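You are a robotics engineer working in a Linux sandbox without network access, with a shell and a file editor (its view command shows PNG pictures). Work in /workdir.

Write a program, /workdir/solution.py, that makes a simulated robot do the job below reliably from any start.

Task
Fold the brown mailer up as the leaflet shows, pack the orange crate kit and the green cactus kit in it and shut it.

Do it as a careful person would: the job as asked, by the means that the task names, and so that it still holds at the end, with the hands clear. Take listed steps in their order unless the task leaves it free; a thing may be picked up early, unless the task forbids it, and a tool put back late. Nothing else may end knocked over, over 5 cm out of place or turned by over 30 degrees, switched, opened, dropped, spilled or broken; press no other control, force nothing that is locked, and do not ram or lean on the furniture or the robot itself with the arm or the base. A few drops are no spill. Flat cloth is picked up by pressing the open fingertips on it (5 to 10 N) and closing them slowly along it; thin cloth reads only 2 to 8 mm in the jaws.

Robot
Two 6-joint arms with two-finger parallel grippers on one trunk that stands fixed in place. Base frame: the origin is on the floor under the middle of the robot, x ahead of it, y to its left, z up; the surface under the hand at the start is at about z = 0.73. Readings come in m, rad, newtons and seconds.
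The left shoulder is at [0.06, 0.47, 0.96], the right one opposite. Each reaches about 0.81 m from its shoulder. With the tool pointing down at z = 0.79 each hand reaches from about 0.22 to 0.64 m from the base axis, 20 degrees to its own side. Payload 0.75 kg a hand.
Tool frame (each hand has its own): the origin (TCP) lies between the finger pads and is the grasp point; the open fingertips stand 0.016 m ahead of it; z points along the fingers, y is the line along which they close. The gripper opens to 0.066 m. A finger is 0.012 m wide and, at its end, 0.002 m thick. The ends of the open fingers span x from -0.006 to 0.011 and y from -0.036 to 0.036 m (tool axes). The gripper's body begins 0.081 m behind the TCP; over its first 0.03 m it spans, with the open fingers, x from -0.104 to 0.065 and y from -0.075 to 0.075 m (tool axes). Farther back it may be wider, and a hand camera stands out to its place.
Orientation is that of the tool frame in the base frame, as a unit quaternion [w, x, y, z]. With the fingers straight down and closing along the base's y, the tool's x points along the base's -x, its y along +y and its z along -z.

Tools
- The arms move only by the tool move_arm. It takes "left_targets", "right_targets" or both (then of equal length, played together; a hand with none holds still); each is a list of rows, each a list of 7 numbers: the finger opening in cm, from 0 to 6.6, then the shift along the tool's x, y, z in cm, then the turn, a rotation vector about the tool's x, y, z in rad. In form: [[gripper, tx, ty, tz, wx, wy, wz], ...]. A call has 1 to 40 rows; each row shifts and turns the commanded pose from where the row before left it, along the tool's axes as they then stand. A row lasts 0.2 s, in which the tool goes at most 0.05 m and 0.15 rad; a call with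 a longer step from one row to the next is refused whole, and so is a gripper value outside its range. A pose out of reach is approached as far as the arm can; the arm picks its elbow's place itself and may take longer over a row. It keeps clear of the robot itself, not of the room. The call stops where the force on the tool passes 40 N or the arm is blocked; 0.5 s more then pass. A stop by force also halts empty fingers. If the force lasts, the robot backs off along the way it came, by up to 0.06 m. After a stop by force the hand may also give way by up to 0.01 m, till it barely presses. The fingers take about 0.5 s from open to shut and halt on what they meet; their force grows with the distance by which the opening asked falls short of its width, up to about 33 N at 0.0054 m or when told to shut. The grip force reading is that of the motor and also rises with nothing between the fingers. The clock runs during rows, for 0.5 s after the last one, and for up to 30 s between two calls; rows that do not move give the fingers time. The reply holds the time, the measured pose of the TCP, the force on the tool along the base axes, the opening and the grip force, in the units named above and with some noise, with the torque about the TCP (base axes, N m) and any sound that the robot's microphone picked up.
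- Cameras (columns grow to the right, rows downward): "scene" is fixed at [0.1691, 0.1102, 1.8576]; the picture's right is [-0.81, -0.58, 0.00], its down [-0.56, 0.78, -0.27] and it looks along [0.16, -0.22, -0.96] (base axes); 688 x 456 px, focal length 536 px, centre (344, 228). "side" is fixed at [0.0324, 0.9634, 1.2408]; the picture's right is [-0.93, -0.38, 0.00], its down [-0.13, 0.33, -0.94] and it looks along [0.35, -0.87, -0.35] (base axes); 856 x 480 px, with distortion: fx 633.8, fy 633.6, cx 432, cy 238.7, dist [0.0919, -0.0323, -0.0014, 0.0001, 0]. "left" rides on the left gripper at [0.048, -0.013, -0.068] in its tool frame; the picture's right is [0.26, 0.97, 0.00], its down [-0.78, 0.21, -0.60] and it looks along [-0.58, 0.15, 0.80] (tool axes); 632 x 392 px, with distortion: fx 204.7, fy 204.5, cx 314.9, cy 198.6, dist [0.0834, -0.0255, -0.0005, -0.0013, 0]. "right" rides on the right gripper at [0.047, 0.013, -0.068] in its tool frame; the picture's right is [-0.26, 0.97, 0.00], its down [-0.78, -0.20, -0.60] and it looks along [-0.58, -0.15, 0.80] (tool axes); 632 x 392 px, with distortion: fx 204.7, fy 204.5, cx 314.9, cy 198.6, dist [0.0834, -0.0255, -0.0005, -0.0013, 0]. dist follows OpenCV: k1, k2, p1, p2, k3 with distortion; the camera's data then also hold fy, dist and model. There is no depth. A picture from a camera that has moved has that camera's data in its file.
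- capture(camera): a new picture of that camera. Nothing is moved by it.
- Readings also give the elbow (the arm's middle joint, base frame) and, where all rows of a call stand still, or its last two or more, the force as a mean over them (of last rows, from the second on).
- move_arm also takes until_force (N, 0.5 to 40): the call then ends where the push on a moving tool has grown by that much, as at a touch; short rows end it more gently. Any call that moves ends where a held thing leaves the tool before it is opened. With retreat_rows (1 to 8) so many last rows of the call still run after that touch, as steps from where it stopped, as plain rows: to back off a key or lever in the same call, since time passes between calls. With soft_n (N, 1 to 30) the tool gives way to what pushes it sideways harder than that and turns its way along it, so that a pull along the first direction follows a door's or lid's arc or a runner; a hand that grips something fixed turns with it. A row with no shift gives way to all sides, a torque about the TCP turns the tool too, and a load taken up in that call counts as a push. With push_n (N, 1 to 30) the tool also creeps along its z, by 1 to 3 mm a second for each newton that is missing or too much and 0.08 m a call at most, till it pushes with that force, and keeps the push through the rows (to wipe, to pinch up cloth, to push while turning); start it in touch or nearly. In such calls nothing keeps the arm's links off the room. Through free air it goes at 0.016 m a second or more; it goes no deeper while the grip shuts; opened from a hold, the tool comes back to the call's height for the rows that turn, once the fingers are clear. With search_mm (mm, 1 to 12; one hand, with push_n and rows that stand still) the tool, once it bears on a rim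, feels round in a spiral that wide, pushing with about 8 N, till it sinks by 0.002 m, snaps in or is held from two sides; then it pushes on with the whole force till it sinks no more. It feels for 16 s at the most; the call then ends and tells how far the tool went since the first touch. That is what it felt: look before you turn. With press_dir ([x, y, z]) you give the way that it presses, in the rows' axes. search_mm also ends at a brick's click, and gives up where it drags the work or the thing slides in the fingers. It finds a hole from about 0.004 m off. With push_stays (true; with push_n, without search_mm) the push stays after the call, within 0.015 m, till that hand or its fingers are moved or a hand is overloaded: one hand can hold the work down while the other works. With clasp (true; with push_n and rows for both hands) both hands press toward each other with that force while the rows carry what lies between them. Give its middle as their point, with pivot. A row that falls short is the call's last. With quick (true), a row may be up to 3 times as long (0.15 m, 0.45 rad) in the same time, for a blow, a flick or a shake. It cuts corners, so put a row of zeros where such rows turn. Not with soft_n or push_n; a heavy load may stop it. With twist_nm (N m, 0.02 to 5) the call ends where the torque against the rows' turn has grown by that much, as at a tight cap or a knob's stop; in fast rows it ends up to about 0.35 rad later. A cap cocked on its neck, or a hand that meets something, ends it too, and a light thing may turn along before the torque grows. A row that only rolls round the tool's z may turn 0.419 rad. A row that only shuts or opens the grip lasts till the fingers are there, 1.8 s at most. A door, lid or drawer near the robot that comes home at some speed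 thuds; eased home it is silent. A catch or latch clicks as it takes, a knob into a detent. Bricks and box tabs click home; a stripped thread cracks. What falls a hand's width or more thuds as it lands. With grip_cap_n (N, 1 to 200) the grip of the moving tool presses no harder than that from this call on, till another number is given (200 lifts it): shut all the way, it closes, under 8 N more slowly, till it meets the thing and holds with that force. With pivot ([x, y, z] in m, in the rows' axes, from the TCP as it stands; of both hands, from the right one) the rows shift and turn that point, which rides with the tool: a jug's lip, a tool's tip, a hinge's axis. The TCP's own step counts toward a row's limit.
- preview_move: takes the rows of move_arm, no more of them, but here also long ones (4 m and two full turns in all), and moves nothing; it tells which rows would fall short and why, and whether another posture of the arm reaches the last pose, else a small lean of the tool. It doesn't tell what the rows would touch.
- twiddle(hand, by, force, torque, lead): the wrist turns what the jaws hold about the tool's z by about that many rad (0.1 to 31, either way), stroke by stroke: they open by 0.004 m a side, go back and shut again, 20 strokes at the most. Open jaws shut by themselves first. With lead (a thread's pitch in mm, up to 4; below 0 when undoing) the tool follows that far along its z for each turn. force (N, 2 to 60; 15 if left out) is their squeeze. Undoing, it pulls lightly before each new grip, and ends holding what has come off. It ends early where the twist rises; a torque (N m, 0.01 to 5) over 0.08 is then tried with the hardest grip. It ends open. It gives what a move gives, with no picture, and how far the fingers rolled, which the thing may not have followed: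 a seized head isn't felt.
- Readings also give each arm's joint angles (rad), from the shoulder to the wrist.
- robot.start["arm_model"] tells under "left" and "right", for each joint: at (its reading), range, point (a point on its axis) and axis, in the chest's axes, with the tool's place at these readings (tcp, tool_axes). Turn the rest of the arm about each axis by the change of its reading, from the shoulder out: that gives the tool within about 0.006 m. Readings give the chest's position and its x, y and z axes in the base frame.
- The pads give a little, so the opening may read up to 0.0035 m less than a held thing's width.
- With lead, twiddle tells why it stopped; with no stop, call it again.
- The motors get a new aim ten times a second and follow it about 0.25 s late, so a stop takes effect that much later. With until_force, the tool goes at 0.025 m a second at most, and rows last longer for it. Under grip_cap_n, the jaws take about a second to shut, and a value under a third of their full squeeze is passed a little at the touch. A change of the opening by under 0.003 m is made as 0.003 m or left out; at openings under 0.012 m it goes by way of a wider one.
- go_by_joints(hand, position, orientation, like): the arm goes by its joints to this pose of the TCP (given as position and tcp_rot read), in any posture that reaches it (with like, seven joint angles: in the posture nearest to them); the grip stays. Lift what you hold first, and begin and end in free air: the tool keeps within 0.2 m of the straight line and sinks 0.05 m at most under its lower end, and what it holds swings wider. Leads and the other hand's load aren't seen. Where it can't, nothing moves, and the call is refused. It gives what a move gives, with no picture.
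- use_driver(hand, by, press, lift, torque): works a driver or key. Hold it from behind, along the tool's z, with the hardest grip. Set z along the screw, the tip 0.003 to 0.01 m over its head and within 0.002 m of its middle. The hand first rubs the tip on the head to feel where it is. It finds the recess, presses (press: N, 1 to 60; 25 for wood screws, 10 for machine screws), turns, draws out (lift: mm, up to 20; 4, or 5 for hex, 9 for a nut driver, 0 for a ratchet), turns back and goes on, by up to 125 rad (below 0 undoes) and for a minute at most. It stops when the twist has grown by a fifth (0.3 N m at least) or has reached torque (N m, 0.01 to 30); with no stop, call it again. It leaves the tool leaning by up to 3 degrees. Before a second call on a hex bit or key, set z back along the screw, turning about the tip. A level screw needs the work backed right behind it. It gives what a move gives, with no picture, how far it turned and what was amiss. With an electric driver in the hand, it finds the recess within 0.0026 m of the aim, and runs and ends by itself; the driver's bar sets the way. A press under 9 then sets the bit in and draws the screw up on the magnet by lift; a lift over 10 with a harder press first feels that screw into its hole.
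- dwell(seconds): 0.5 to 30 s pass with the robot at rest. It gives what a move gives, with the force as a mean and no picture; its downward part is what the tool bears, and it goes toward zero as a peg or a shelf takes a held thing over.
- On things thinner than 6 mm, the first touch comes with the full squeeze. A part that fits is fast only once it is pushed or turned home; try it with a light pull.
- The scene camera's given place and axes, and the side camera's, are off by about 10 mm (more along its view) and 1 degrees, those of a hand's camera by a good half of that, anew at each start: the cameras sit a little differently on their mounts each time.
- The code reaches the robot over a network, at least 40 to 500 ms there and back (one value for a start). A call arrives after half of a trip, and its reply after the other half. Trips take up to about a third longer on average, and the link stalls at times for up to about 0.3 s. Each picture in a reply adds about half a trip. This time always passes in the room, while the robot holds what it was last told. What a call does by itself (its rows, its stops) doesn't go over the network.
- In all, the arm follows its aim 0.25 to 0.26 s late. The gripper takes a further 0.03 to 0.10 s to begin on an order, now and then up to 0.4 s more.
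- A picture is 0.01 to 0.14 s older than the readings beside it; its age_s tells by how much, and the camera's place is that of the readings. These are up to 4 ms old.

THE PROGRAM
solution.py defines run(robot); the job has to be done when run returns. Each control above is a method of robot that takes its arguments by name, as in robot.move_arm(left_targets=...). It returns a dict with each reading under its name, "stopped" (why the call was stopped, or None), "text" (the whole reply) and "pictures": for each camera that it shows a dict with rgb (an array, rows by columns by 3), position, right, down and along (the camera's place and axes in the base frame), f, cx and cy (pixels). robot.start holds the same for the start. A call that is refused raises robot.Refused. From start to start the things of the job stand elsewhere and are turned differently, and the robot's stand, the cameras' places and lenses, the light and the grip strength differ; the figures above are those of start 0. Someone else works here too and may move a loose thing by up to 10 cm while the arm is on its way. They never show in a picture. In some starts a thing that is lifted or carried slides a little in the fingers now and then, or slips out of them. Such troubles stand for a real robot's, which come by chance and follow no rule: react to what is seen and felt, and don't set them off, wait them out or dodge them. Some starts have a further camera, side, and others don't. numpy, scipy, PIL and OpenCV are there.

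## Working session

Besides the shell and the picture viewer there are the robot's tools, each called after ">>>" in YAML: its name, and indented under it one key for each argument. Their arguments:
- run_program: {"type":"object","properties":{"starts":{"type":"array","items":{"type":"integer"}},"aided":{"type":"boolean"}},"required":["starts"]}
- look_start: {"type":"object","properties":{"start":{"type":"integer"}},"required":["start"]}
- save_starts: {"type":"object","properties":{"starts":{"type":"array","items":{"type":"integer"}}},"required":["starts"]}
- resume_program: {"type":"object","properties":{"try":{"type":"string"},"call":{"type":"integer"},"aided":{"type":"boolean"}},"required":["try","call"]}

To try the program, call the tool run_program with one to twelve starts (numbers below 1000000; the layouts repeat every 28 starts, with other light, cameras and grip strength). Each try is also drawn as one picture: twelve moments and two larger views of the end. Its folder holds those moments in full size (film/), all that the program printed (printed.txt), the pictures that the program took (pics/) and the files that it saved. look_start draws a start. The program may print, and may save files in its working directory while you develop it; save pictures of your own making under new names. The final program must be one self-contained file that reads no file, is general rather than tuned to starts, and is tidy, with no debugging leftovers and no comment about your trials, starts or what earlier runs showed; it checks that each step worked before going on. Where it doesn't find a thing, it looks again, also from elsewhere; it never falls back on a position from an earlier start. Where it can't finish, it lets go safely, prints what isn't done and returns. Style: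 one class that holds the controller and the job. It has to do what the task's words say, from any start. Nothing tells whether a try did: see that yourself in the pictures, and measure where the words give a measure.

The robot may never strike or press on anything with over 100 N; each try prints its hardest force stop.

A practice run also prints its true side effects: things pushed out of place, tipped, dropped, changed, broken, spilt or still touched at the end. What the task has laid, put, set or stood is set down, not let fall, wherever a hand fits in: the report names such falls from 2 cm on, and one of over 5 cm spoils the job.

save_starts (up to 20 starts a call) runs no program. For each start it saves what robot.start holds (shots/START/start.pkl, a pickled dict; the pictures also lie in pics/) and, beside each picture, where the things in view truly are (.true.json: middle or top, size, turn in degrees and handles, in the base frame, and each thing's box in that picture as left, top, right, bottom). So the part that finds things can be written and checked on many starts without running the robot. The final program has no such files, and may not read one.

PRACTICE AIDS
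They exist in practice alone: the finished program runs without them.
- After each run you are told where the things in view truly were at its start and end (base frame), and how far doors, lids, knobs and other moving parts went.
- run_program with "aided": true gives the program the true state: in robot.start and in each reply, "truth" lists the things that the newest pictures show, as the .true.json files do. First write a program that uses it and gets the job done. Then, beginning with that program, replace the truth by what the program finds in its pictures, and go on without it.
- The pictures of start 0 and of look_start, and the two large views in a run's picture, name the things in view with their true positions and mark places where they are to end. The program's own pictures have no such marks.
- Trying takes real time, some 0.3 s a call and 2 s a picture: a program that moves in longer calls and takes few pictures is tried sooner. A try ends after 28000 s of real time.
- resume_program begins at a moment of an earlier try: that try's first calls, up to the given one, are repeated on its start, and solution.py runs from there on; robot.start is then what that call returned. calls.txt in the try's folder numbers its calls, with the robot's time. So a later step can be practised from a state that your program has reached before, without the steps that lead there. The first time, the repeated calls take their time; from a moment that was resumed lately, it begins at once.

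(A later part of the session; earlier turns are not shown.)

```bash
cd /workdir && cat src/r_walls.py src/s_sides.py
```

```text
# Where the box stands for its walls, for rolling its sides and for packing: each is limited by the arms' reach.
WALLS_AT, EARS_AT, SIDES_AT, PACKING_AT = (0.387, -0.05), (0.4, -0.04), (0.397, -0.028), (0.365, -0.015)
# Pushing the lid over from behind. By the back wall's angle: the fingertip's radius, azimuth, slope and roll.
PUSH = np.array([(42, 104, 189, 14, 24), (60, 90, 196, 16, 22), (80, 72, 201, 22, 24), (100, 60, 202, 23, 24),
                 (120, 55, 205, 28, 24), (140, 52, 206, 33, 27), (170, 50, 207, 39, 28)], float)


class Walls:
    def lift_lid(self):
        """Bends a wing up as a handle and lifts the lid and the back wall by it."""
        def handle(back, gap=0, depth=22):
            point = self.on("right", "wing", (76.5 + depth, 180, 1.5), {"back": back, "wing": 90})
            return self.spot("right", point, 90, 84 - 0.62 * back, 0), gap

        key = self.swinger("right", "wing", 183, 90)
        self.fly(gap=OPEN, left=self.spot("left", (100, 100, 120), 160, 70, 70),
                 right=self.spot("right", (150, 120, 90), 180, 79, 90))
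        self.hold("left", (40, 170), 150, 57, 60)
        self.fold.update(back=0, lid=0)
        if self.fold["right wing"] < 20:
            self.pry("right", key, 55.5, 80, 9)
            self.fold["right wing"] = 36
        self.fly(gap=OPEN, right=key(75, 45, 15)[0])
        self.look("right wing")
        expect(self.fold["right wing"] > 15, "the wing did not come up")
        self.move(speed=0.15, right=[key(72, 8), key(45, 12)])
        self.move(speed=0.08, right=[key(45, 35, gap=0.06), key(45, 55, gap=0.05), key(45, 70, gap=0.04),
                                     handle(0, 0.02, 30), handle(0, 0.012)])
        self.fold["right wing"] = 90
        expect(self.pinch("right"), "the jaws missed the wing")
        self.lift("left", by=30)
        self.hold("left", (55, -20), 175, 58, 0)
        self.move(speed=0.07, rest=10, right=[handle(a) for a in np.linspace(0, 98, 11)[1:]])
        self.move(speed=0.07, right=[handle(a) for a in np.linspace(98, 45, 6)[1:]])
        self.grip("right", 0.03)
        self.fold.update({"back": 42, "right wing": 52})
        self.move(right=(handle(45)[0] @ pose(mm(0, 0, -60)), 0.05))
        self.stand_by("right")
        self.look("back", "right wing")
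        if self.fold["back"] > 30:
            self.drag("left", WALLS_AT, 0.006)
        self.lift("left", by=50)
        self.stand_by("left")
        return self.fold["back"] > 30

    def lever_front(self):
        """Starts the front wall: one fingertip stands on the floor while the other squeezes the edge and tilts up."""
        def edge(radius, height=0, **force):
            return self.swinger("right", "front", 45, -90, 81)(radius, 0, height, **force)

        def tilted(angle, gap=0.065):
            tool = self.spot("right", (0, 0, 0), 90, 87.4 + angle, -90)[:3, :3]
            across = tool[:, 1] * np.sign(tool[:, 1] @ out)
            return pose(pad - across * 0.033 if angle < 0 else pad - out * 0.0655 + mm(0, 0, 3) + across * gap / 2, tool)

        self.fly(gap=OPEN, left=self.spot("left", (170, -20, 110), 180, 80, 0),
                 right=[self.spot("right", (130, -20, 130), 180, 85, 0), self.spot("right", (60, -80, 80), 90, 85, -90),
                        edge(72.5, 25)[0]])
        self.look()
        self.move(speed=0.04, right=[edge(72.5), edge(72.5, down=9), edge(70, push=2, down=5), edge(55, push=3, down=5)])
        self.probe("at edge")
        out, down, tip = self.toward("right", [0, -1, 0]), np.array([0, 0, -19.0]), self.tip("right")
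        pad = np.r_[(tip[:3, 3] + tip[:3, 1] * np.sign(tip[:3, 1] @ out) * 0.033)[:2], TABLE]
        self.move(right=[(tilted(-5), OPEN, down / 2), (tilted(-2), OPEN, down), (tilted(0), OPEN, down)])
        for top in (26, 36, 36):
            self.move(grip=9, right=(tilted(0), 0.044, down))
            gap = self.readings["right_finger_gap"]
            self.move(grip=15, spin=0.5, rest=2, right=[(tilted(a, gap), 0.044, down) for a in np.linspace(1.5, top, 7)])
            self.move(spin=0.6, right=[(tilted(top - 14, gap), 0.044, down), (tilted(top - 20), OPEN, down),
                                       (tilted(0), OPEN, down)])
        self.move(grip=200, speed=0.1, right=[tilted(0), shifted(tilted(0), out * 0.008 + mm(0, 0, 50))])
        self.fold["front"] = 23
        self.fly(right=[self.spot("right", (110, -70, 100), 90, 85, -90), self.spot("right", (160, -20, 130), 180, 85, 0)])
        self.look("front")
        return self.fold["front"] > 12

    def fold_back(self):
        """Pushes the back wall far over; the lid meets the holding hand and bends back instead of going along."""
        def at(angle, x=48):
            radius, *tool = (np.interp(angle, PUSH[:, 0], column) for column in PUSH.T[1:])
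            point = self.on("right", "back", (x, 56.5 + radius, -3), {"back": angle})
            push = np.interp(angle, [start, 90, 115, 130], [0, 2, 2.5, 5])
            return self.spot("right", point, *tool), 0, push * self.toward("right", turn(0, angle)[:, 2])

        start = min(self.fold["back"], self.fold["back"] + self.fold["lid"] / 2)
        self.fly(gap=0, right=[self.spot("right", (170, 0, 120), 190, 60, 60),
                               self.spot("right", (180, 80, 110), 190, 30, 40), at(start - 10, 170)[0]],
                 left=[self.spot("left", (130, -30, 110), 180, 80, 0), self.spot("left", (30, -45, 80), 90, 65, -90)])
        self.hold("left", (0, -40), 90, 56, -90, force=20)
        self.drag("left", WALLS_AT, 0.025)
        self.move(speed=0.1, right=[at(start - 10, 160)[0], at(start - 10)[0]])
        self.move(speed=0.07, rest=15, right=[at(a) for a in np.linspace(start, 165, 14)])
        self.move(speed=0.1, right=[at(a)[0] for a in np.linspace(165, 66, 8)[1:]])
        self.move(right=at(66, 170)[0])
        self.fold.update(back=74, lid=-10)
        self.lift("left", by=75)
        self.fly(left=self.spot("left", (60, -95, 85), 90, 79, -90), right=self.spot("right", (190, 40, 120), 190, 40, 50))
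        self.look("back", "lid")
        return self.fold["back"] > 64

    def fold_front(self):
        """Sweeps the front wall up and presses it far over, until it stays nearly upright."""
        def at(angle, gap=OPEN, off=0, depth=14):
            key = self.swinger("left", "front", 55, -90)
            if angle >= 79:
                return key(63.5 - depth, angle, gap=gap)[:2]
            frame = key(63.5, angle, gap=gap)[0]
            across = frame[:3, 1] * np.sign(frame[2, 1])
            frame = shifted(frame, (frame[:3, 2] * depth - across * off) / 1000)
            return shifted(frame, [0, 0, max(TABLE + 0.001 - frame[2, 3] + across[2] * gap / 2, 0)]), gap

        def push(angle):
            force = np.interp(angle, [start, start + 12], [0, 3]) * turn(0, -angle)[:, 2]
            force[1] += np.interp(angle, [20, 35, 70], [1.5, 2, 0])
            return *at(angle, np.interp(angle, [40, 90], [OPEN, 0.025])), self.toward("left", force)

        self.fly(left=self.spot("left", (55, -95, 85), 90, 79, -90),
                 right=[self.spot("right", (180, 30, 120), 190, 45, 55), self.spot("right", (100, 20, 90), 180, 55, 80)])
        self.hold("right", (70, 24), 178, 56, 83, force=21)
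        for force in (14, 20, 25, 30):
            start = min(self.fold["front"], 70)
            self.move(speed=0.1, left=[at(start, off=9, depth=-25), at(start, off=9)])
            self.move(speed=0.07, left=[push(a) for a in np.linspace(start, 157, 16)])
            self.move(rest=8, left=(*at(157, 0.025), [0, 0, -force]))
            self.probe(f"press {force}")
            self.move(speed=0.08, left=[at(a, 0.025) for a in np.linspace(157, 68, 6)] + [at(68, 0.04, depth=-25)])
            self.fold.update({"front": 84, "left front ear": -30, "right front ear": -30})
            self.look("front", "left front ear", "right front ear")
            if self.fold["front"] >= 84:
                break
        self.fly(left=[self.spot("left", (130, -70, 130), 90, 79, -90), self.spot("left", (170, -20, 140), 180, 80, 0)])
        self.lift("right", by=20)
        self.move(right=self.beside("right", self.goal["right"][0], 45, -20, 60))
        self.stand_by(*HANDS)
        self.look("front")
        return self.fold["front"] >= 80

    def hold_floor(self, hand, x, y, slope, place, within):
        """Stands two fingertips on the floor between the walls, and keeps the box in its place."""
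        self.fly(gap=0.026, **{hand: [self.spot(hand, (150, 0, 130), 180, 60, 90),
                                      self.spot(hand, (x + 25, y, 120), 172, slope, 180)]})
        self.hold(hand, (x, y), 172, slope, 180, gap=0.026, force=18)
        self.drag(hand, place, within)

    def leave_floor(self, hand):
        self.lift(hand, by=100)
        self.fly(**{hand: self.spot(hand, (150, 0, 130), 180, 60, 90)})

    def fold_ears(self, hand):
        """Folds one end's ears in, and lays the wing flat again that served as a handle."""
        wing, ears = own(hand, "wing"), [own(hand, wall + " ear") for wall in ("back", "front")]
        self.hold_floor(OTHER[hand], 5, -10, 72, EARS_AT, 0.012)
        if self.fold[wing] > 14:
            self.fly(**{hand: self.spot(hand, (190, 20, 190), 180, 60, 20)})
            self.crease(hand, "wing", (112, 186), 232, 1, -32, -2, 86 - self.fold["back"])
            self.stand_by(hand)
        self.fly(gap=0, **{hand: self.spot(hand, (190, 30, 85), 180, 31, 25)})
        for wall, ear in zip(("back", "front"), ears):
            if self.fold[ear] < 55:
                self.fold_ear(hand, wall)
        self.leave_floor(OTHER[hand])
        self.stand_by(*HANDS)
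        self.look(wing, *ears, "back", "front")
        return self.fold[wing] < 14 and min(self.fold[ear] for ear in ears) > 55

    def fold_ear(self, hand, wall):
        ear, sign = wall + " ear", 1 if wall == "back" else -1

        def at(angle, *by):
            lean = np.interp(angle, [0, 40], [self.fold[wall], 83])
            point = self.on(hand, ear, (128, sign * 79, -3), {ear: angle, wall: lean})
            point[2] = 22
            frame = self.spot(hand, point, 180 + sign * np.interp(angle, [0, 90, 170], [8, -5, -24]), 35, 25)
            return self.beside(hand, frame, *by) if by else frame

        start = self.angle(hand, ear) - 22
        self.fly(gap=0, **{hand: at(start, *ray(start + 12) * [40, -40 * sign], 20)})
        self.look(wall)
        self.move(speed=0.15, **{hand: at(start)})
        for part in np.array_split(np.linspace(start + 15, 174, 14), 4):
            self.move(speed=0.07, **{hand: [at(a) for a in part]})
            self.probe("ear")
            expect(self.lag(hand) < 0.02 and self.lag(OTHER[hand]) < 0.015, f"the {ear} is stuck")
        self.move(speed=0.06, **{hand: [at(a) for a in np.linspace(174, 70, 5)[1:]]})
        self.move(**{hand: at(70, 70, 0, 35)})
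        self.fold[own(hand, ear)] = 87
        self.fold[wall] -= 6
class Sides:
    def raise_side(self, hand):
        """Pries a side flap up and swings it against the ears; it springs back to where the jaws can get under it."""
        def under(outer, top, inner, along):
            x, z = ([88, 1.5] + 63 * ray(outer) + 7 * ray(outer + top)
                    + along * ray(outer + top + inner) + 3.5 * ray(outer + top + inner - 90))
            return self.spot(hand, (x, 0, max(z, 3)), 180, 45, 90)

        outer, top, inner = flap = [own(hand, name) for name in SIDE_FLAP]
        self.pry(hand, self.swinger(hand, "inner", 0, 90), 62, 46, 8)
        self.flat -= set(flap)
        self.touched.update(flap)
        self.fold[inner] = 10
        first = under(0, 0, 10, 56)
        self.fly(gap=0, **{hand: [self.spot(hand, (250, 0, 55), 180, 55, 90), self.beside(hand, first, 24, 0, -5)]})
        self.move(speed=0.07, **{hand: [raised(first, -5), under(2, 3, 20, 50), under(8, 6, 26, 42), under(20, 8, 30, 38),
                                        under(40, 8, 30, 38), under(60, 8, 28, 38), under(80, 8, 28, 38)]})
        self.move(speed=0.12, **{hand: [under(60, 5, 20, 38), under(40, 0, 15, 38), under(30, 0, 10, 42)]})
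        self.fold.update({outer: 32, top: 6, inner: 19})
        self.fly(gap=0.057, **{hand: [self.beside(hand, under(30, 0, 10, 42), 45, 0, -10),
                                      self.spot(hand, (255, -10, 90), 180, 50, 90)]})
        self.look(outer, inner)
        expect(self.fold[outer] >= 18, "the side flap did not come up")

    def on_strip(self, hand, outer, slope, back=0, gap=0, push=0):
        """A key frame with the inner wall between the fingers and their tips at the outer wall's top crease."""
        x, z = [88, 1.5] + 63 * ray(outer) + (back - 1) * ray(slope)
        frame = self.spot(hand, (x, -18, z), 180, slope, 90) @ pose(rotation=turn(1, min(11 - 0.3 * slope, 0)))
        return frame, gap / 1000, self.toward(hand, -push * np.insert(ray(outer), 1, 0))

    def curl_side(self, hand):
        """Clamps the inner wall and the narrow top strip as one, and bends the crease that they hang on."""
        def at(*key, **more):
            return self.on_strip(hand, *key, **more)

        start = self.angle(hand, "outer")
        slope = np.clip(start + max(self.angle(hand, "top") + self.angle(hand, "inner") - 22, 8), 42, 75)
        self.move(speed=0.1, **{hand: [at(start, slope + 10, 85, 60), at(start, slope + 8, 40, 56),
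                                       at(start, slope + 2, 0, 40), at(start, slope, 0, 14)]})
        expect(self.pinch(hand), "the jaws missed the side flap")
        self.move(spin=0.5, rest=2, **{hand: [at(start - 3, slope + 15, push=2), at(24, 76, push=3),
                                              at(14, 88, push=3), at(8, 96, push=2)]})
        self.probe("twist")
        self.move(speed=0.1, **{hand: [at(22, 86), at(38, 84)]})
        self.fold.update({own(hand, "outer"): 38, own(hand, "top"): 44, own(hand, "inner"): 12})

    def let_side_go(self, hand):
        self.grip(hand, 0.04)
        self.fold[own(hand, "outer")] = 30
        self.move(speed=0.15, **{hand: self.on_strip(hand, 36, 80, 75, 50)})
        self.fly(gap=0.057, **{hand: [self.spot(hand, (225, -10, 115), 180, 60, 90), self.spot(hand, (215, 0, 70), 180, 47, 90)]})
        self.look(own(hand, "outer"), own(hand, "inner"))
        expect(self.angle(hand, "top") + self.angle(hand, "inner") > 35, "the side flap did not curl")

    def hold_upright(self, hand, wall, force):
        """Pinches a wall's folded ear from above, draws the wall upright by it and presses the ear on the floor.

        Without a force it eases the wall back instead, to where friction keeps it.
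        """
        ear, sign = wall + " ear", 1 if wall == "back" else -1

        def at(angle, height=0):
            point = self.on(hand, ear, (123, sign * (89 - 2.5 * sign), 1.5), {wall: angle, ear: 90})
            frame = self.spot(hand, point + [0, -0.18 * height, height], 180, 90, -90)
            return frame @ pose(rotation=turn(1, angle - 70 if wall == "back" else 82 - angle))

        self.fly(gap=0.056, **{hand: at(self.fold[wall], 45)})
        self.look(wall)
        start = self.fold[wall]
        self.move(speed=0.12, **{hand: [self.beside(hand, at(start), 3, 0, 0), (at(start), 0.012)]})
        expect(self.pinch(hand), f"the jaws missed the {ear}")
        self.move(speed=0.04, spin=0.3, rest=1,
                  **{hand: [(at(a), 0, [0, 0, -max(force, 4) * n / 3]) for n, a in enumerate(np.linspace(start, 94, 4))]})
        self.fold[wall] = 91
        if not force:
            self.move(speed=0.02, spin=0.15, rest=1, **{hand: at(90)})
            self.fold[wall] = 87

    def leave_ear(self, hand):
        frame = self.goal[hand][0]
        self.move(**{hand: frame})
        self.grip(hand, 0.038)
        self.move(speed=0.1, **{hand: frame @ pose(mm(0, 0, -60))})

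    def across_side(self, hand, pad, slope, gap, force=(0, 0)):
        """A key frame with the jaws across a side wall; the outer fingertip and the force are given as (x, z)."""
        x, z = pad + gap / 2 * ray(slope + 90)
        frame = self.spot(hand, (x, np.interp(slope, [46, 57, 85], [8, -16, -9]), z), 180, slope, 90)
        frame = frame @ pose(rotation=turn(1, np.interp(slope, [50, 80], [-5, -21])))
        return frame, gap / 1000, self.toward(hand, [force[0], 0, force[1]])

    def behind_side(self, hand, outer, slope, below, push):
        """A key frame with the outer fingertip behind the outer wall, so far below its top."""
        pad = [88, 1.5] + 63 * ray(outer) + 1.5 * ray(outer - 90) - below * ray(max(slope, outer))
        return self.across_side(hand, pad, slope, 57, push * ray(outer + 90))

    def astride_side(self, hand, height, slope, gap, down=2.0, inward=0.0):
        return self.across_side(hand, np.array([89.5, height]), slope, gap, (-inward, -down))

    def close_side(self, hand):
        """Comes in low: the upper fingertip tips the inner wall over the ears, which brings the outer wall against them."""
        entry = [self.across_side(hand, np.array(pad), 44, 57) for pad in ((220, 16), (160, 16))]
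        self.fly(gap=0.057, **{hand: entry[0][0]})
        self.move(speed=0.08, **{hand: entry[1:] + [self.behind_side(hand, *key) for key in (
            (26, 44, 8, 1), (40, 44, 10, 1.5), (52, 46, 12, 1.5))]})
        self.fold.update({own(hand, "outer"): 80, own(hand, "top"): 54, own(hand, "inner"): 20,
                          own(hand, "back ear"): 86, own(hand, "front ear"): 86})
        self.probe("closed")

    def roll_over(self, hand):
        """The lower fingertip stands the outer wall up, the upper one swings the inner wall down behind the ears."""
        self.move(speed=0.08, **{hand: [self.behind_side(hand, *key) for key in (
            (70, 50, 13, 1.5), (82, 54, 14, 2), (91, 57, 16, 2.5))]})
        self.probe("up")
        self.fold.update({own(hand, "outer"): 90, own(hand, "top"): 81, own(hand, "inner"): 98,
                          own(hand, "back ear"): 90, own(hand, "front ear"): 90})
        for keys in (((46, 65, 60, 1.5, 2), (34, 73, 55, 2, 1.5), (26, 81, 47, 2, 1), (21, 89, 38, 2, 0)),
                     ((20, 92, 32, 1, 0), (20, 88, 24, 1, 0), (20, 85, 18, 1, 0), (20, 85, 14, 1, 0))):
            self.move(speed=0.04, spin=0.3, **{hand: [self.astride_side(hand, *key) for key in keys]})
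            self.probe("in")
            expect(self.lag(hand) < 0.018, "the side wall does not roll")

    def clamp_side(self, hand, force=0, lean=0):
        """Shuts the jaws on a rolled side wall and leaves them, without force, where they have got to."""
        frame = self.astride_side(hand, 22, 90 + lean, 10)[0]
        self.move(**{hand: (frame, None, [0, 0, -force])})
        expect(0.005 < self.grip(hand, 0) < 0.014, "the side wall does not close")
        self.move(**{hand: pose(self.tip(hand)[:3, 3], frame[:3, :3])})
        self.probe("clamped")

    def rock(self, hand):
        """Rocks the clamped jaws inward: that shears the inner wall down, and its tabs find their slots as it is let go."""
        def at(lean, force):
            return pose(point, self.astride_side(hand, 22, 90 + lean, 10)[0][:3, :3]), None, [0, 0, -force]

        point = self.goal[hand][0][:3, 3]
        self.move(spin=0.3, rest=2, **{hand: [(self.goal[hand][0], None, [0, 0, -6]), at(8, 7)]})
        self.probe("rocked")
        self.move(spin=0.3, **{hand: at(5, 3)})
        self.grip(hand, 0.022)
        self.move(**{hand: at(0, 0)})
        self.probe("opened")

    def carry(self, hand, place):
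        """Moves the box by a finished side wall to a place, and turns it square."""
        self.clamp_side(hand)
        held = inv(self.mailer()) @ self.goal[hand][0]
        self.state[PART["mailer"]] = *place, rad(-90)
        self.doubt(0.004, 2)
        self.move(speed=0.06, spin=0.3, **{hand: self.mailer() @ held})
        self.grip(hand, 0.03)

    def tamp(self, hand):
        """Presses on a rolled wall from above, harder and harder, until its tabs drop in."""
        rim = self.spot(hand, (84.5, -7, 67), 180, 86, 90) @ pose(rotation=turn(1, -21))
        self.grip(hand, 0)
        self.fly(**{hand: raised(rim, 14)})
        for force in (4, 8, 14, 20):
            self.move(speed=0.04, rest=2, **{hand: [rim, (rim, 0, [0, 0, -force])]})
            self.probe(f"tamp {force}")
            if "click" in self.heard:
                break
        self.lift(hand, by=30)

    def latch(self, hand):
        """Rocks and tamps a rolled wall in turn until its tabs are heard to click home."""
        for again in (False, True, True):
            if again:
                self.fly(gap=0.04, **{hand: self.astride_side(hand, 85, 90, 10)[0]})
                self.look()
                self.move(speed=0.1, **{hand: self.astride_side(hand, 22, 85, 10)[0]})
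            for _ in range(4):
                if "click" not in self.heard:
                    self.clamp_side(hand, lean=-5)
                    self.rock(hand)
            self.grip(hand, 0.022)
            self.move(speed=0.1, **{hand: (raised(self.goal[hand][0], 62), 0.03)})
            if "click" not in self.heard:
                self.tamp(hand)
            if "click" in self.heard:
                self.latched.add(hand)
                return

    def fold_side(self, hand):
        """Stands the outer wall up, rolls the inner wall over the ears and presses its tabs into the floor.

        The walls must stand upright for that. Until a finished side keeps them so, the other hand holds
        the back wall during the roll, and then draws the front wall's ear into the lightly clamped side.
        """
        holder, first, self.heard = OTHER[hand], not self.latched, ""
        self.hold_floor(holder, 15 if first else 24, -17, 68, SIDES_AT, 0.008 if first else 0.02)
        self.fly(gap=OPEN, **{hand: self.spot(hand, (190, -20, 110), 180, 80, 90)})
        if self.angle(hand, "outer") < 18:
            self.raise_side(hand)
        else:
            self.fly(gap=0.057, **{hand: self.spot(hand, (255, -10, 90), 180, 50, 90)})
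        self.curl_side(hand)
        if first:
            self.lift(holder, by=100)
            self.fly(gap=0.04, **{holder: [self.spot(holder, (70, -40, 140), 180, 85, 150),
                                           self.spot(holder, (90, -40, 140), 180, 90, 0)]})
            if self.fold["front"] < 86:
                self.hold_upright(holder, "front", 0)
                self.leave_ear(holder)
                self.probe("front")
            self.hold_upright(holder, "back", 13)
            self.probe("back")
        self.let_side_go(hand)
        self.close_side(hand)
        self.roll_over(hand)
        self.latch(hand)
        if first:
            self.leave_ear(holder)
            self.fly(**{holder: self.spot(holder, (140, -40, 140), 180, 90, 0)})
        else:
            self.leave_floor(holder)
        self.stand_by(holder)
        if hand in self.latched:
            self.fly(gap=0.04, **{hand: self.astride_side(hand, 85, 90, 10)[0]})
            self.look()
            self.carry(hand, SIDES_AT if first else PACKING_AT)
            self.lift(hand, by=70)
        self.fly(**{hand: self.spot(hand, (150, -25, 130), 180, 80, 80)})
        self.stand_by(hand)
        self.look(*(own(hand, name) for name in SIDE_FLAP), "back", "front")
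        return hand in self.latched
```

```bash
cd /workdir && cat src/v_lid.py src/x_job.py; cat dev/run.py; cat solution.py | tail -30
```

```text
class Lid:
    def hold_rim(self, hand):
        """Stands two fingertips on a finished side wall, in place of the other hand's."""
        if OTHER[hand] in self.on_rim:
            self.leave_rim(OTHER[hand])
            self.fly(**{OTHER[hand]: self.spot(OTHER[hand], (170, -40, 140), 180, 55, 120)})
        if hand in self.on_rim:
            return
        self.fly(gap=0.045, **{hand: [self.spot(hand, (170, -40, 140), 180, 55, 120),
                                      self.spot(hand, (111, -16, 102), 176, 50, 180)]})
        self.look()
        rim = self.spot(hand, (86, -16, 67), 176, 50, 180)
        self.move(speed=0.06, **{hand: [self.beside(hand, rim, 2, 0, 8), rim, (rim, None, [0, 0, -17])]})
        self.on_rim.add(hand)

    def leave_rim(self, hand):
        rim = self.goal[hand][0]
        self.on_rim.discard(hand)
        self.move(speed=0.1, **{hand: [rim, self.beside(hand, rim, 45, -5, 40)]})

    def fold_wing(self, hand):
        """Folds a wing so far against the lid that it comes back square."""
        wing = own(hand, "wing")

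        def at(x, ahead, gap):
            return self.nip(hand, "lid", (x, 186), 208, lift=ahead - gap / 2), gap / 1000

        self.hold_rim(OTHER[hand])
        if self.fold[wing] < 25:
            self.fly(gap=0.04, **{hand: self.spot(hand, (190, 20, 190), 180, 60, 20)})
            self.crease(hand, "wing", (113, 186), 245, 1, 85, 44)
        self.fly(gap=0.056, **{hand: at(150, 25, 56)[0]})
        self.look("lid", wing)
        expect(self.fold[wing] > 20, "the wing did not stay bent")
        ahead = 42 * np.sin(rad(min(self.fold[wing], 75))) - 6
        keys = [(100, max(ahead, 29), 56), (78, 40, 56), (58, 38, 56), (54, 36, 40), (44, 29, 32), (42, 18, 21)]
        self.move(speed=0.12, **{hand: [at(145, ahead, 56), at(125, ahead, 56)]})
        self.move(speed=0.06, rest=2, **{hand: [at(*key) for key in keys + [(42, 6, 8)]]})
        self.move(speed=0.05, **{hand: [at(*key) for key in keys[:0:-1] + [(100, 42, 56), (140, 42, 56)]]})
        self.fold[wing] = 89
        self.stand_by(hand)
        self.look("lid", wing)
        return self.fold[wing] > 84

    def bend_tuck(self, hand):
        self.hold_rim(OTHER[hand])
        self.fly(gap=0.04, **{hand: self.spot(hand, (190, 20, 210), 180, 45, 90)})
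        self.crease(hand, "tuck", (55, 258), 190, -1, 108, 58)
        self.stand_by(hand)
        self.look("lid", "tuck")
        return self.fold["tuck"] > 42

    def astride(self, hand, middle, lean, gap, force=(0, 0)):
        """A key frame with the jaws across the lid's hinge line; their middle and the force are given as (y, z)."""
        frame = self.spot(hand, (22, *middle), 90, 90 - lean, -90) @ pose(rotation=turn(1, -25))
        return frame, gap / 1000, self.toward(hand, [0, *force])

    def tuck_in(self, hand):
        """Cages the lid's front corner between the fingertips and swings it down until the tuck is behind the wall."""
        start = 180 - self.fold["back"] - self.fold["lid"]

        def lean(slope):
            return np.interp(slope, [16, 35, 50, 80, 98], [18, 24, 20, 5, -4])

        def key(slope, along, ahead, gap, inward=0.0, forward=0.0):
            front = along * ray(180 - slope) + ahead * ray(270 - slope)
            force = forward * ray(270 - slope) - inward * unit(front)
            return self.astride(hand, HINGE + front + gap / 2 * ray(lean(slope)), lean(slope), gap, force)

        def caged(slope):
            ahead = 40 * np.cos(rad(90 - slope - lean(slope))) - 1.5
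            radius = np.interp(slope, [14, 35], [103, 101])
            return key(slope, np.sqrt(radius ** 2 - ahead ** 2), ahead, 40, 2.5, np.interp(slope, [60, 80], [2.3, 1.3]))

        self.fly(gap=0.062, **{hand: [self.spot(hand, (160, 30, 240), 180, 50, 0), key(start, 162, 38, 62)[0]]})
        self.move(speed=0.06, **{hand: [key(start, 132, 41, 62), key(start, 112, 45, 62, 1.5),
                                        key(start, 94, 41, 62, 2.5), caged(start)]})
        self.fold["tuck"] = 118
        for slopes in np.array_split(np.linspace(start, 14, 10)[1:], 3):
            self.move(speed=0.06, **{hand: [caged(slope) for slope in slopes]})
            self.fold["lid"] = 90 - slopes[-1]
            expect(self.lag(hand) < 0.02, "the lid does not swing down")
        self.move(speed=0.05, **{hand: [self.on_lid(hand, 14, 10, 52, 2), self.on_lid(hand, 12, 6, 66, 2)]})

    def on_lid(self, hand, slope, lean, gap, force):
        """A key frame with the rear fingertip on the lid."""
        rear = HINGE + 69 * ray(180 - slope) + 1.5 * ray(90 - slope)
        return self.astride(hand, rear - gap / 2 * ray(lean), lean, gap, (0, -force))

    def shut_lid(self, hand):
        holder = OTHER[hand]
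        self.hold_rim(holder)
        self.tuck_in(hand)
        self.leave_rim(holder)
        self.move(speed=0.05, rest=2, **{hand: [self.on_lid(hand, 0, 3, 66, 4), self.on_lid(hand, 0, 3, 66, 10)]})
        self.lift(hand, by=80)
        self.stand_by(hand, holder)
        self.fold.update(lid=90, tuck=90)
        self.look("lid", "tuck")
        return self.fold["lid"] > 85
class Job:
    def steps(self):
        yield "find the mailer", self.find_mailer
        yield "calibrate the arms", self.calibrate
        yield "move the kits aside", self.park_kits
        yield "lay the blank square", self.place_blank
        yield "calibrate the arms", self.calibrate
        yield "lift the lid", self.lift_lid
        yield "lift the front wall", self.lever_front
        yield "fold the back wall", self.fold_back
        yield "fold the front wall", self.fold_front
        for hand in ("right", "left"):
            yield f"fold the {hand} ears", self.fold_ears, hand
        for hand in ("right", "left"):
            yield f"fold the {hand} side wall", self.fold_side, hand
        for name in KITS:
            yield f"pack the {name} kit", self.pack, name
        yield "fold the left wing", self.fold_wing, "left"
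        yield "bend the tuck flap", self.bend_tuck, "right"
        yield "fold the right wing", self.fold_wing, "right"
        yield "shut the lid", self.shut_lid, "right"

    def recover(self):
        """Takes the hands clear, as far as that can be done. Returns whether it could."""
        for _ in range(3):
            try:
                self.withdraw()
                return True
            except RuntimeError as error:
                self.probe(f"withdraw: {error}")
        return False

    def attempt(self, what, step, *arguments):
        """Tries a step until its check passes; after a mishap the hands let go and it is seen how things stand."""
        lost = False
        for _ in range(4):
            try:
                if lost:
                    self.doubt(0.008, 4)
                    self.look(*self.touched)
                self.touched, lost, trouble = set(), False, "its check failed"
                if step(*arguments):
                    return
                self.probe("mishap: " + trouble)
            except RuntimeError as error:
                trouble, lost = str(error), True
                self.probe("mishap: " + trouble)
                expect(self.recover(), f"could not {what}: {trouble}")
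        raise RuntimeError(f"could not {what}: {trouble}")

    def run(self):
        steps = list(self.steps())
        try:
            while steps:
                self.attempt(*steps[0])
                steps.pop(0)
        except (RuntimeError, self.robot.Refused) as error:
            self.recover()
            print(f"Stopped, {error}. Not done:", "; ".join(step[0] for step in steps))

    def probe(self, tag):
        pass

    def note_down(self, text):
        pass
"""development harness: logging, checkpoints, and stand-ins for sight that use the truth"""
import pickle,os,glob,time,traceback
from core import *
import core
cv2.setNumThreads(1)
np.set_printoptions(precision=1,suppress=True,linewidth=170)
LONG={'front':'front wall','back':'back wall','lid':'lid','tuck':'tuck flap'}
for h in HANDS: LONG.update({f'{h} outer':f'{h} outer wall',f'{h} top':f'{h} wall top',f'{h} inner':f'{h} inner wall',f'{h} wing':f'{h} lid wing',f'{h} front ear':f'{h} front ear',f'{h} back ear':f'{h} back ear'})
SHORT={n:(''.join(w[0] for w in n.split()) if ' ' in n else {'front':'F','back':'B','lid':'L','tuck':'T'}[n]) for n in LONG}
KITNAME={'orange':'orange crate kit','green':'green cactus kit'}
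class Spy:
    def __init__(s,robot,dev): s._r=robot; s._d=dev; s.start=robot.start; s.Refused=robot.Refused
    def __getattr__(s,n):
        f=getattr(s._r,n)
        def g(**k):
            r=f(**k); s._d.spy(n,k,r); return r
        return g
class Logged(Packer):
    SKIP=('robot','out','log','pics','readings','truth','seen','fresh','t0')
    def __init__(s,robot):
        s.out=open('log.txt','w'); s.truth={}; s.seen={}; s.fresh={}; s.log=[]; s.pics=[]; s.ncall=0; s.nlook=0; s.step=0; s.names=None; s.t0=time.time()
        s.spy('start',{},robot.start); Packer.__init__(s,Spy(robot,s))
    def p(s,*a): print(*a,file=s.out,flush=True)
    def spy(s,n,k,r):
        if n!='start': s.ncall+=1
        if 'truth' in r:
            s.seen={t['name'].replace('brown mailer ',''):t for t in r['truth']}; s.truth.update(s.seen); s.fresh.update(s.seen)
        if r.get('stopped'): s.p('   STOPPED',s.where(),r['stopped'][:90])
        for l in r.get('text','').split('\n'):
            if n!='start' and any(w in l for w in('sound','heard','short','click','thud')): s.p('   TEXT',s.where(),l[:330])
        if n=='capture':
            c=k['camera']; p=r['pictures'][c]; name=f'p{len(s.pics):03d}_{c}.png'; cv2.imwrite(name,p['rgb'][:,:,::-1])
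            s.pics.append({a:b for a,b in p.items() if a!='rgb'}|dict(file=name,camera=c,look=s.nlook,step=s.step,names=s.names,where=s.where(),truth=dict(s.seen),joints={h:s.joints[h].copy() for h in HANDS},state=s.state.copy(),spread=s.spread.copy(),fold=dict(s.fold),latched=set(s.latched),unsure=s.unsure,gauge=getattr(s,'gauge',np.zeros(3)),tcp={h:s.read_tcp(h) for h in HANDS},gaps={h:s.readings[h+'_finger_gap'] for h in HANDS},shoulder=s.shoulder,ncall=s.ncall))
        else: s.log.append({a:b for a,b in r.items() if a not in('pictures','arm_model')}|dict(call=n,args=k,ncall=s.ncall,where=s.where(),aim=dict(getattr(s,'aim',{})),goal=dict(getattr(s,'goal',{})),state=getattr(s,'state',np.zeros(1)).copy()))
    def where(s):
        st=[f for f in traceback.extract_stack() if f.filename.endswith('core.py') and f.name not in('move','play','attempt','capture','fly','look','view','<listcomp>')]
        return '>'.join(f'{f.name}' for f in st[-2:])+(f':{st[-1].lineno}' if st else '')
    def save(s): pickle.dump((s.log,s.pics),open('log.pkl','wb'))
    def angles(s,T): return ' '.join(f"{SHORT[n]}={T[l]['now']:.0f}" for n,l in LONG.items() if l in T and abs(T[l]['now'])>2.5)
    def q(s,tag='',T=None):
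        m=s.truth.get('brown mailer')
        s.p(f"{s.ncall} {s.readings['clock']:.0f}s",tag,'|',*(['%.0f,%.0f,%.0f'%(m['centre'][0]*1000,m['centre'][1]*1000,m['yaw'])+(f" tilt{m['tilt']}" if m['tilt'] else ''),s.angles(T or s.seen)] if m else ['%.0f,%.0f,%.0f'%tuple(s.state[-3:]*[1e3,1e3,57.3]),' '.join(f'{SHORT[n]}={s.fold[n]:.0f}' for n in LONG if abs(s.fold[n])>2.5)]))
    def err(s,h):
        T=s.tip(h);G=s.goal[h][0]; e=s.mailer()[:3,:3].T@(T-G)[:3,3]*1000; return f"{h[0]}e{e[0]:.0f},{e[1]:.0f},{e[2]:.0f} g{s.readings[h+'_finger_gap']*1000:.1f}"
    def tab(s):
        o=''
        for h in HANDS:
            a=[s.truth.get(LONG[f'{h} {n}'],{}).get('now',0) for n in('outer','top','inner')]
            if sum(a)>235 and h not in s.latched:
                p=np.array([88,1.5])+63*ray(a[0])+7*ray(a[0]+a[1])+64.5*ray(sum(a)); o+=f' [o{a[0]:.1f} t{a[1]:.1f} tab {p[0]:.1f},{p[1]:.1f}]'
        return o+(' CLICK' if 'click' in s.heard else '')
    def probe(s,tag): s.mark(); s.q(f"  {tag} {s.err('left')} {s.err('right')}"+s.tab())
    def mark(s):
        pickle.dump({k:v for k,v in s.__dict__.items() if k not in s.SKIP}|{'truth':s.truth},open(f'ck_{s.step:02d}_{s.readings["clock"]:.1f}.pkl','wb'))
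    def resume(s):
        c=s.readings['clock']
        if c>0:
            n=os.getcwd().split('start')[-1].split('_')[0]
            f=min(sorted(glob.glob(f'/workdir/runs/*_start{n}/ck_*_*.pkl'))[::-1],key=lambda f:abs(float(f[:-4].split('_')[-1])-c))
            t=s.truth; s.__dict__.update(pickle.load(open(f,'rb'))); s.truth.update(t); s.note(s.readings); s.p('resumed',f,c)
    def main(s,until=99,skip=()):
        try:
            s.resume()
            for i,(what,*step) in enumerate(s.steps()):
                if i<s.step or i in skip: continue
                if i>until: break
                s.step=i; s.note(s.robot.dwell(seconds=.5)); s.mark(); s.p(f'== {i} {what} (call {s.ncall}, {s.readings["clock"]:.0f}s, real {time.time()-s.t0:.0f}s cpu {time.process_time():.0f}s)')
                s.attempt(what,*step); s.save()
            s.step=i; s.note(s.robot.dwell(seconds=.5)); s.mark(); s.p(f'== END (call {s.ncall}, {s.readings["clock"]:.0f}s, real {time.time()-s.t0:.0f}s cpu {time.process_time():.0f}s)')
        except RuntimeError as e: s.p('GAVE UP',e)
        except Exception: s.p(traceback.format_exc()[-900:])
        finally: s.save()
    def true_place(s):
        m=s.truth['brown mailer']; return np.array([*m['centre'][:2],rad(m['yaw'])])
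    def true_kit(s,name):
        t=s.truth[KITNAME[name]]; return pose([*t['centre'][:2],t['foot_top_z'][0]],turn(2,t['yaw']-90))
class Aided(Logged):
    """real sight; the truth is only logged"""
    gauge=np.zeros(3)
    def note_down(s,t): s.out.write('   '+t if len(t)<7 else '   '+t+'\n')
    def regauge(s): s.gauge=s.state[-3:]-s.true_place()
    def calibrate(s):
        ok=Packer.calibrate(s)
        if s.truth: s.regauge(); s.p('   gauge',s.gauge*[1000,1000,57.3])
        return ok
    def look(s,*names):
        s.nlook+=1; s.names=names; s.fresh={}; before=s.state[-3:].copy()
        try: return Packer.look(s,*names)
        finally:
            s.names=None; e=s.state[-3:]-(s.true_place()+s.gauge if s.truth else before); e=np.r_[e[:2]*1000,np.degrees(wrap(e[2]))]
            bad=' '.join(f'{SHORT[n]}~{s.fold[n]:.0f}' for n,l in LONG.items() if (abs(s.fold[n]-s.fresh[l]['now'])>(2.5 if n in('front','back') else 7) if l in s.fresh else n in names))
            s.q(f'look{s.nlook} {s.where()} q{s.likeness:.2f}'+(f' E{e[0]:.0f},{e[1]:.0f},{e[2]:.0f}' if max(abs(e)*[1,1,2])>2.5 else '')+' '+bad,s.fresh)
    def kitlog(s,f,name,*a):
        s.nlook+=1; s.names=(name,); K=f(s,name,*a); s.names=None; t=s.truth.get(KITNAME[name])
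        s.p('   '+f.__name__,name,(K[:2,3]*1000).round(),*(['err',(K[:2,3]-t['centre'][:2]-s.gauge[:2])*1000,'tilt',t['tilt']] if t else [])); return K
    def find_kit(s,*a): return s.kitlog(Packer.find_kit,*a)
    def locate_kit(s,*a): return s.kitlog(Packer.locate_kit,*a)
import sys; sys.path.insert(0,'/workdir/dev')
from run import *
def run(robot):
    Aided(robot).main()
```

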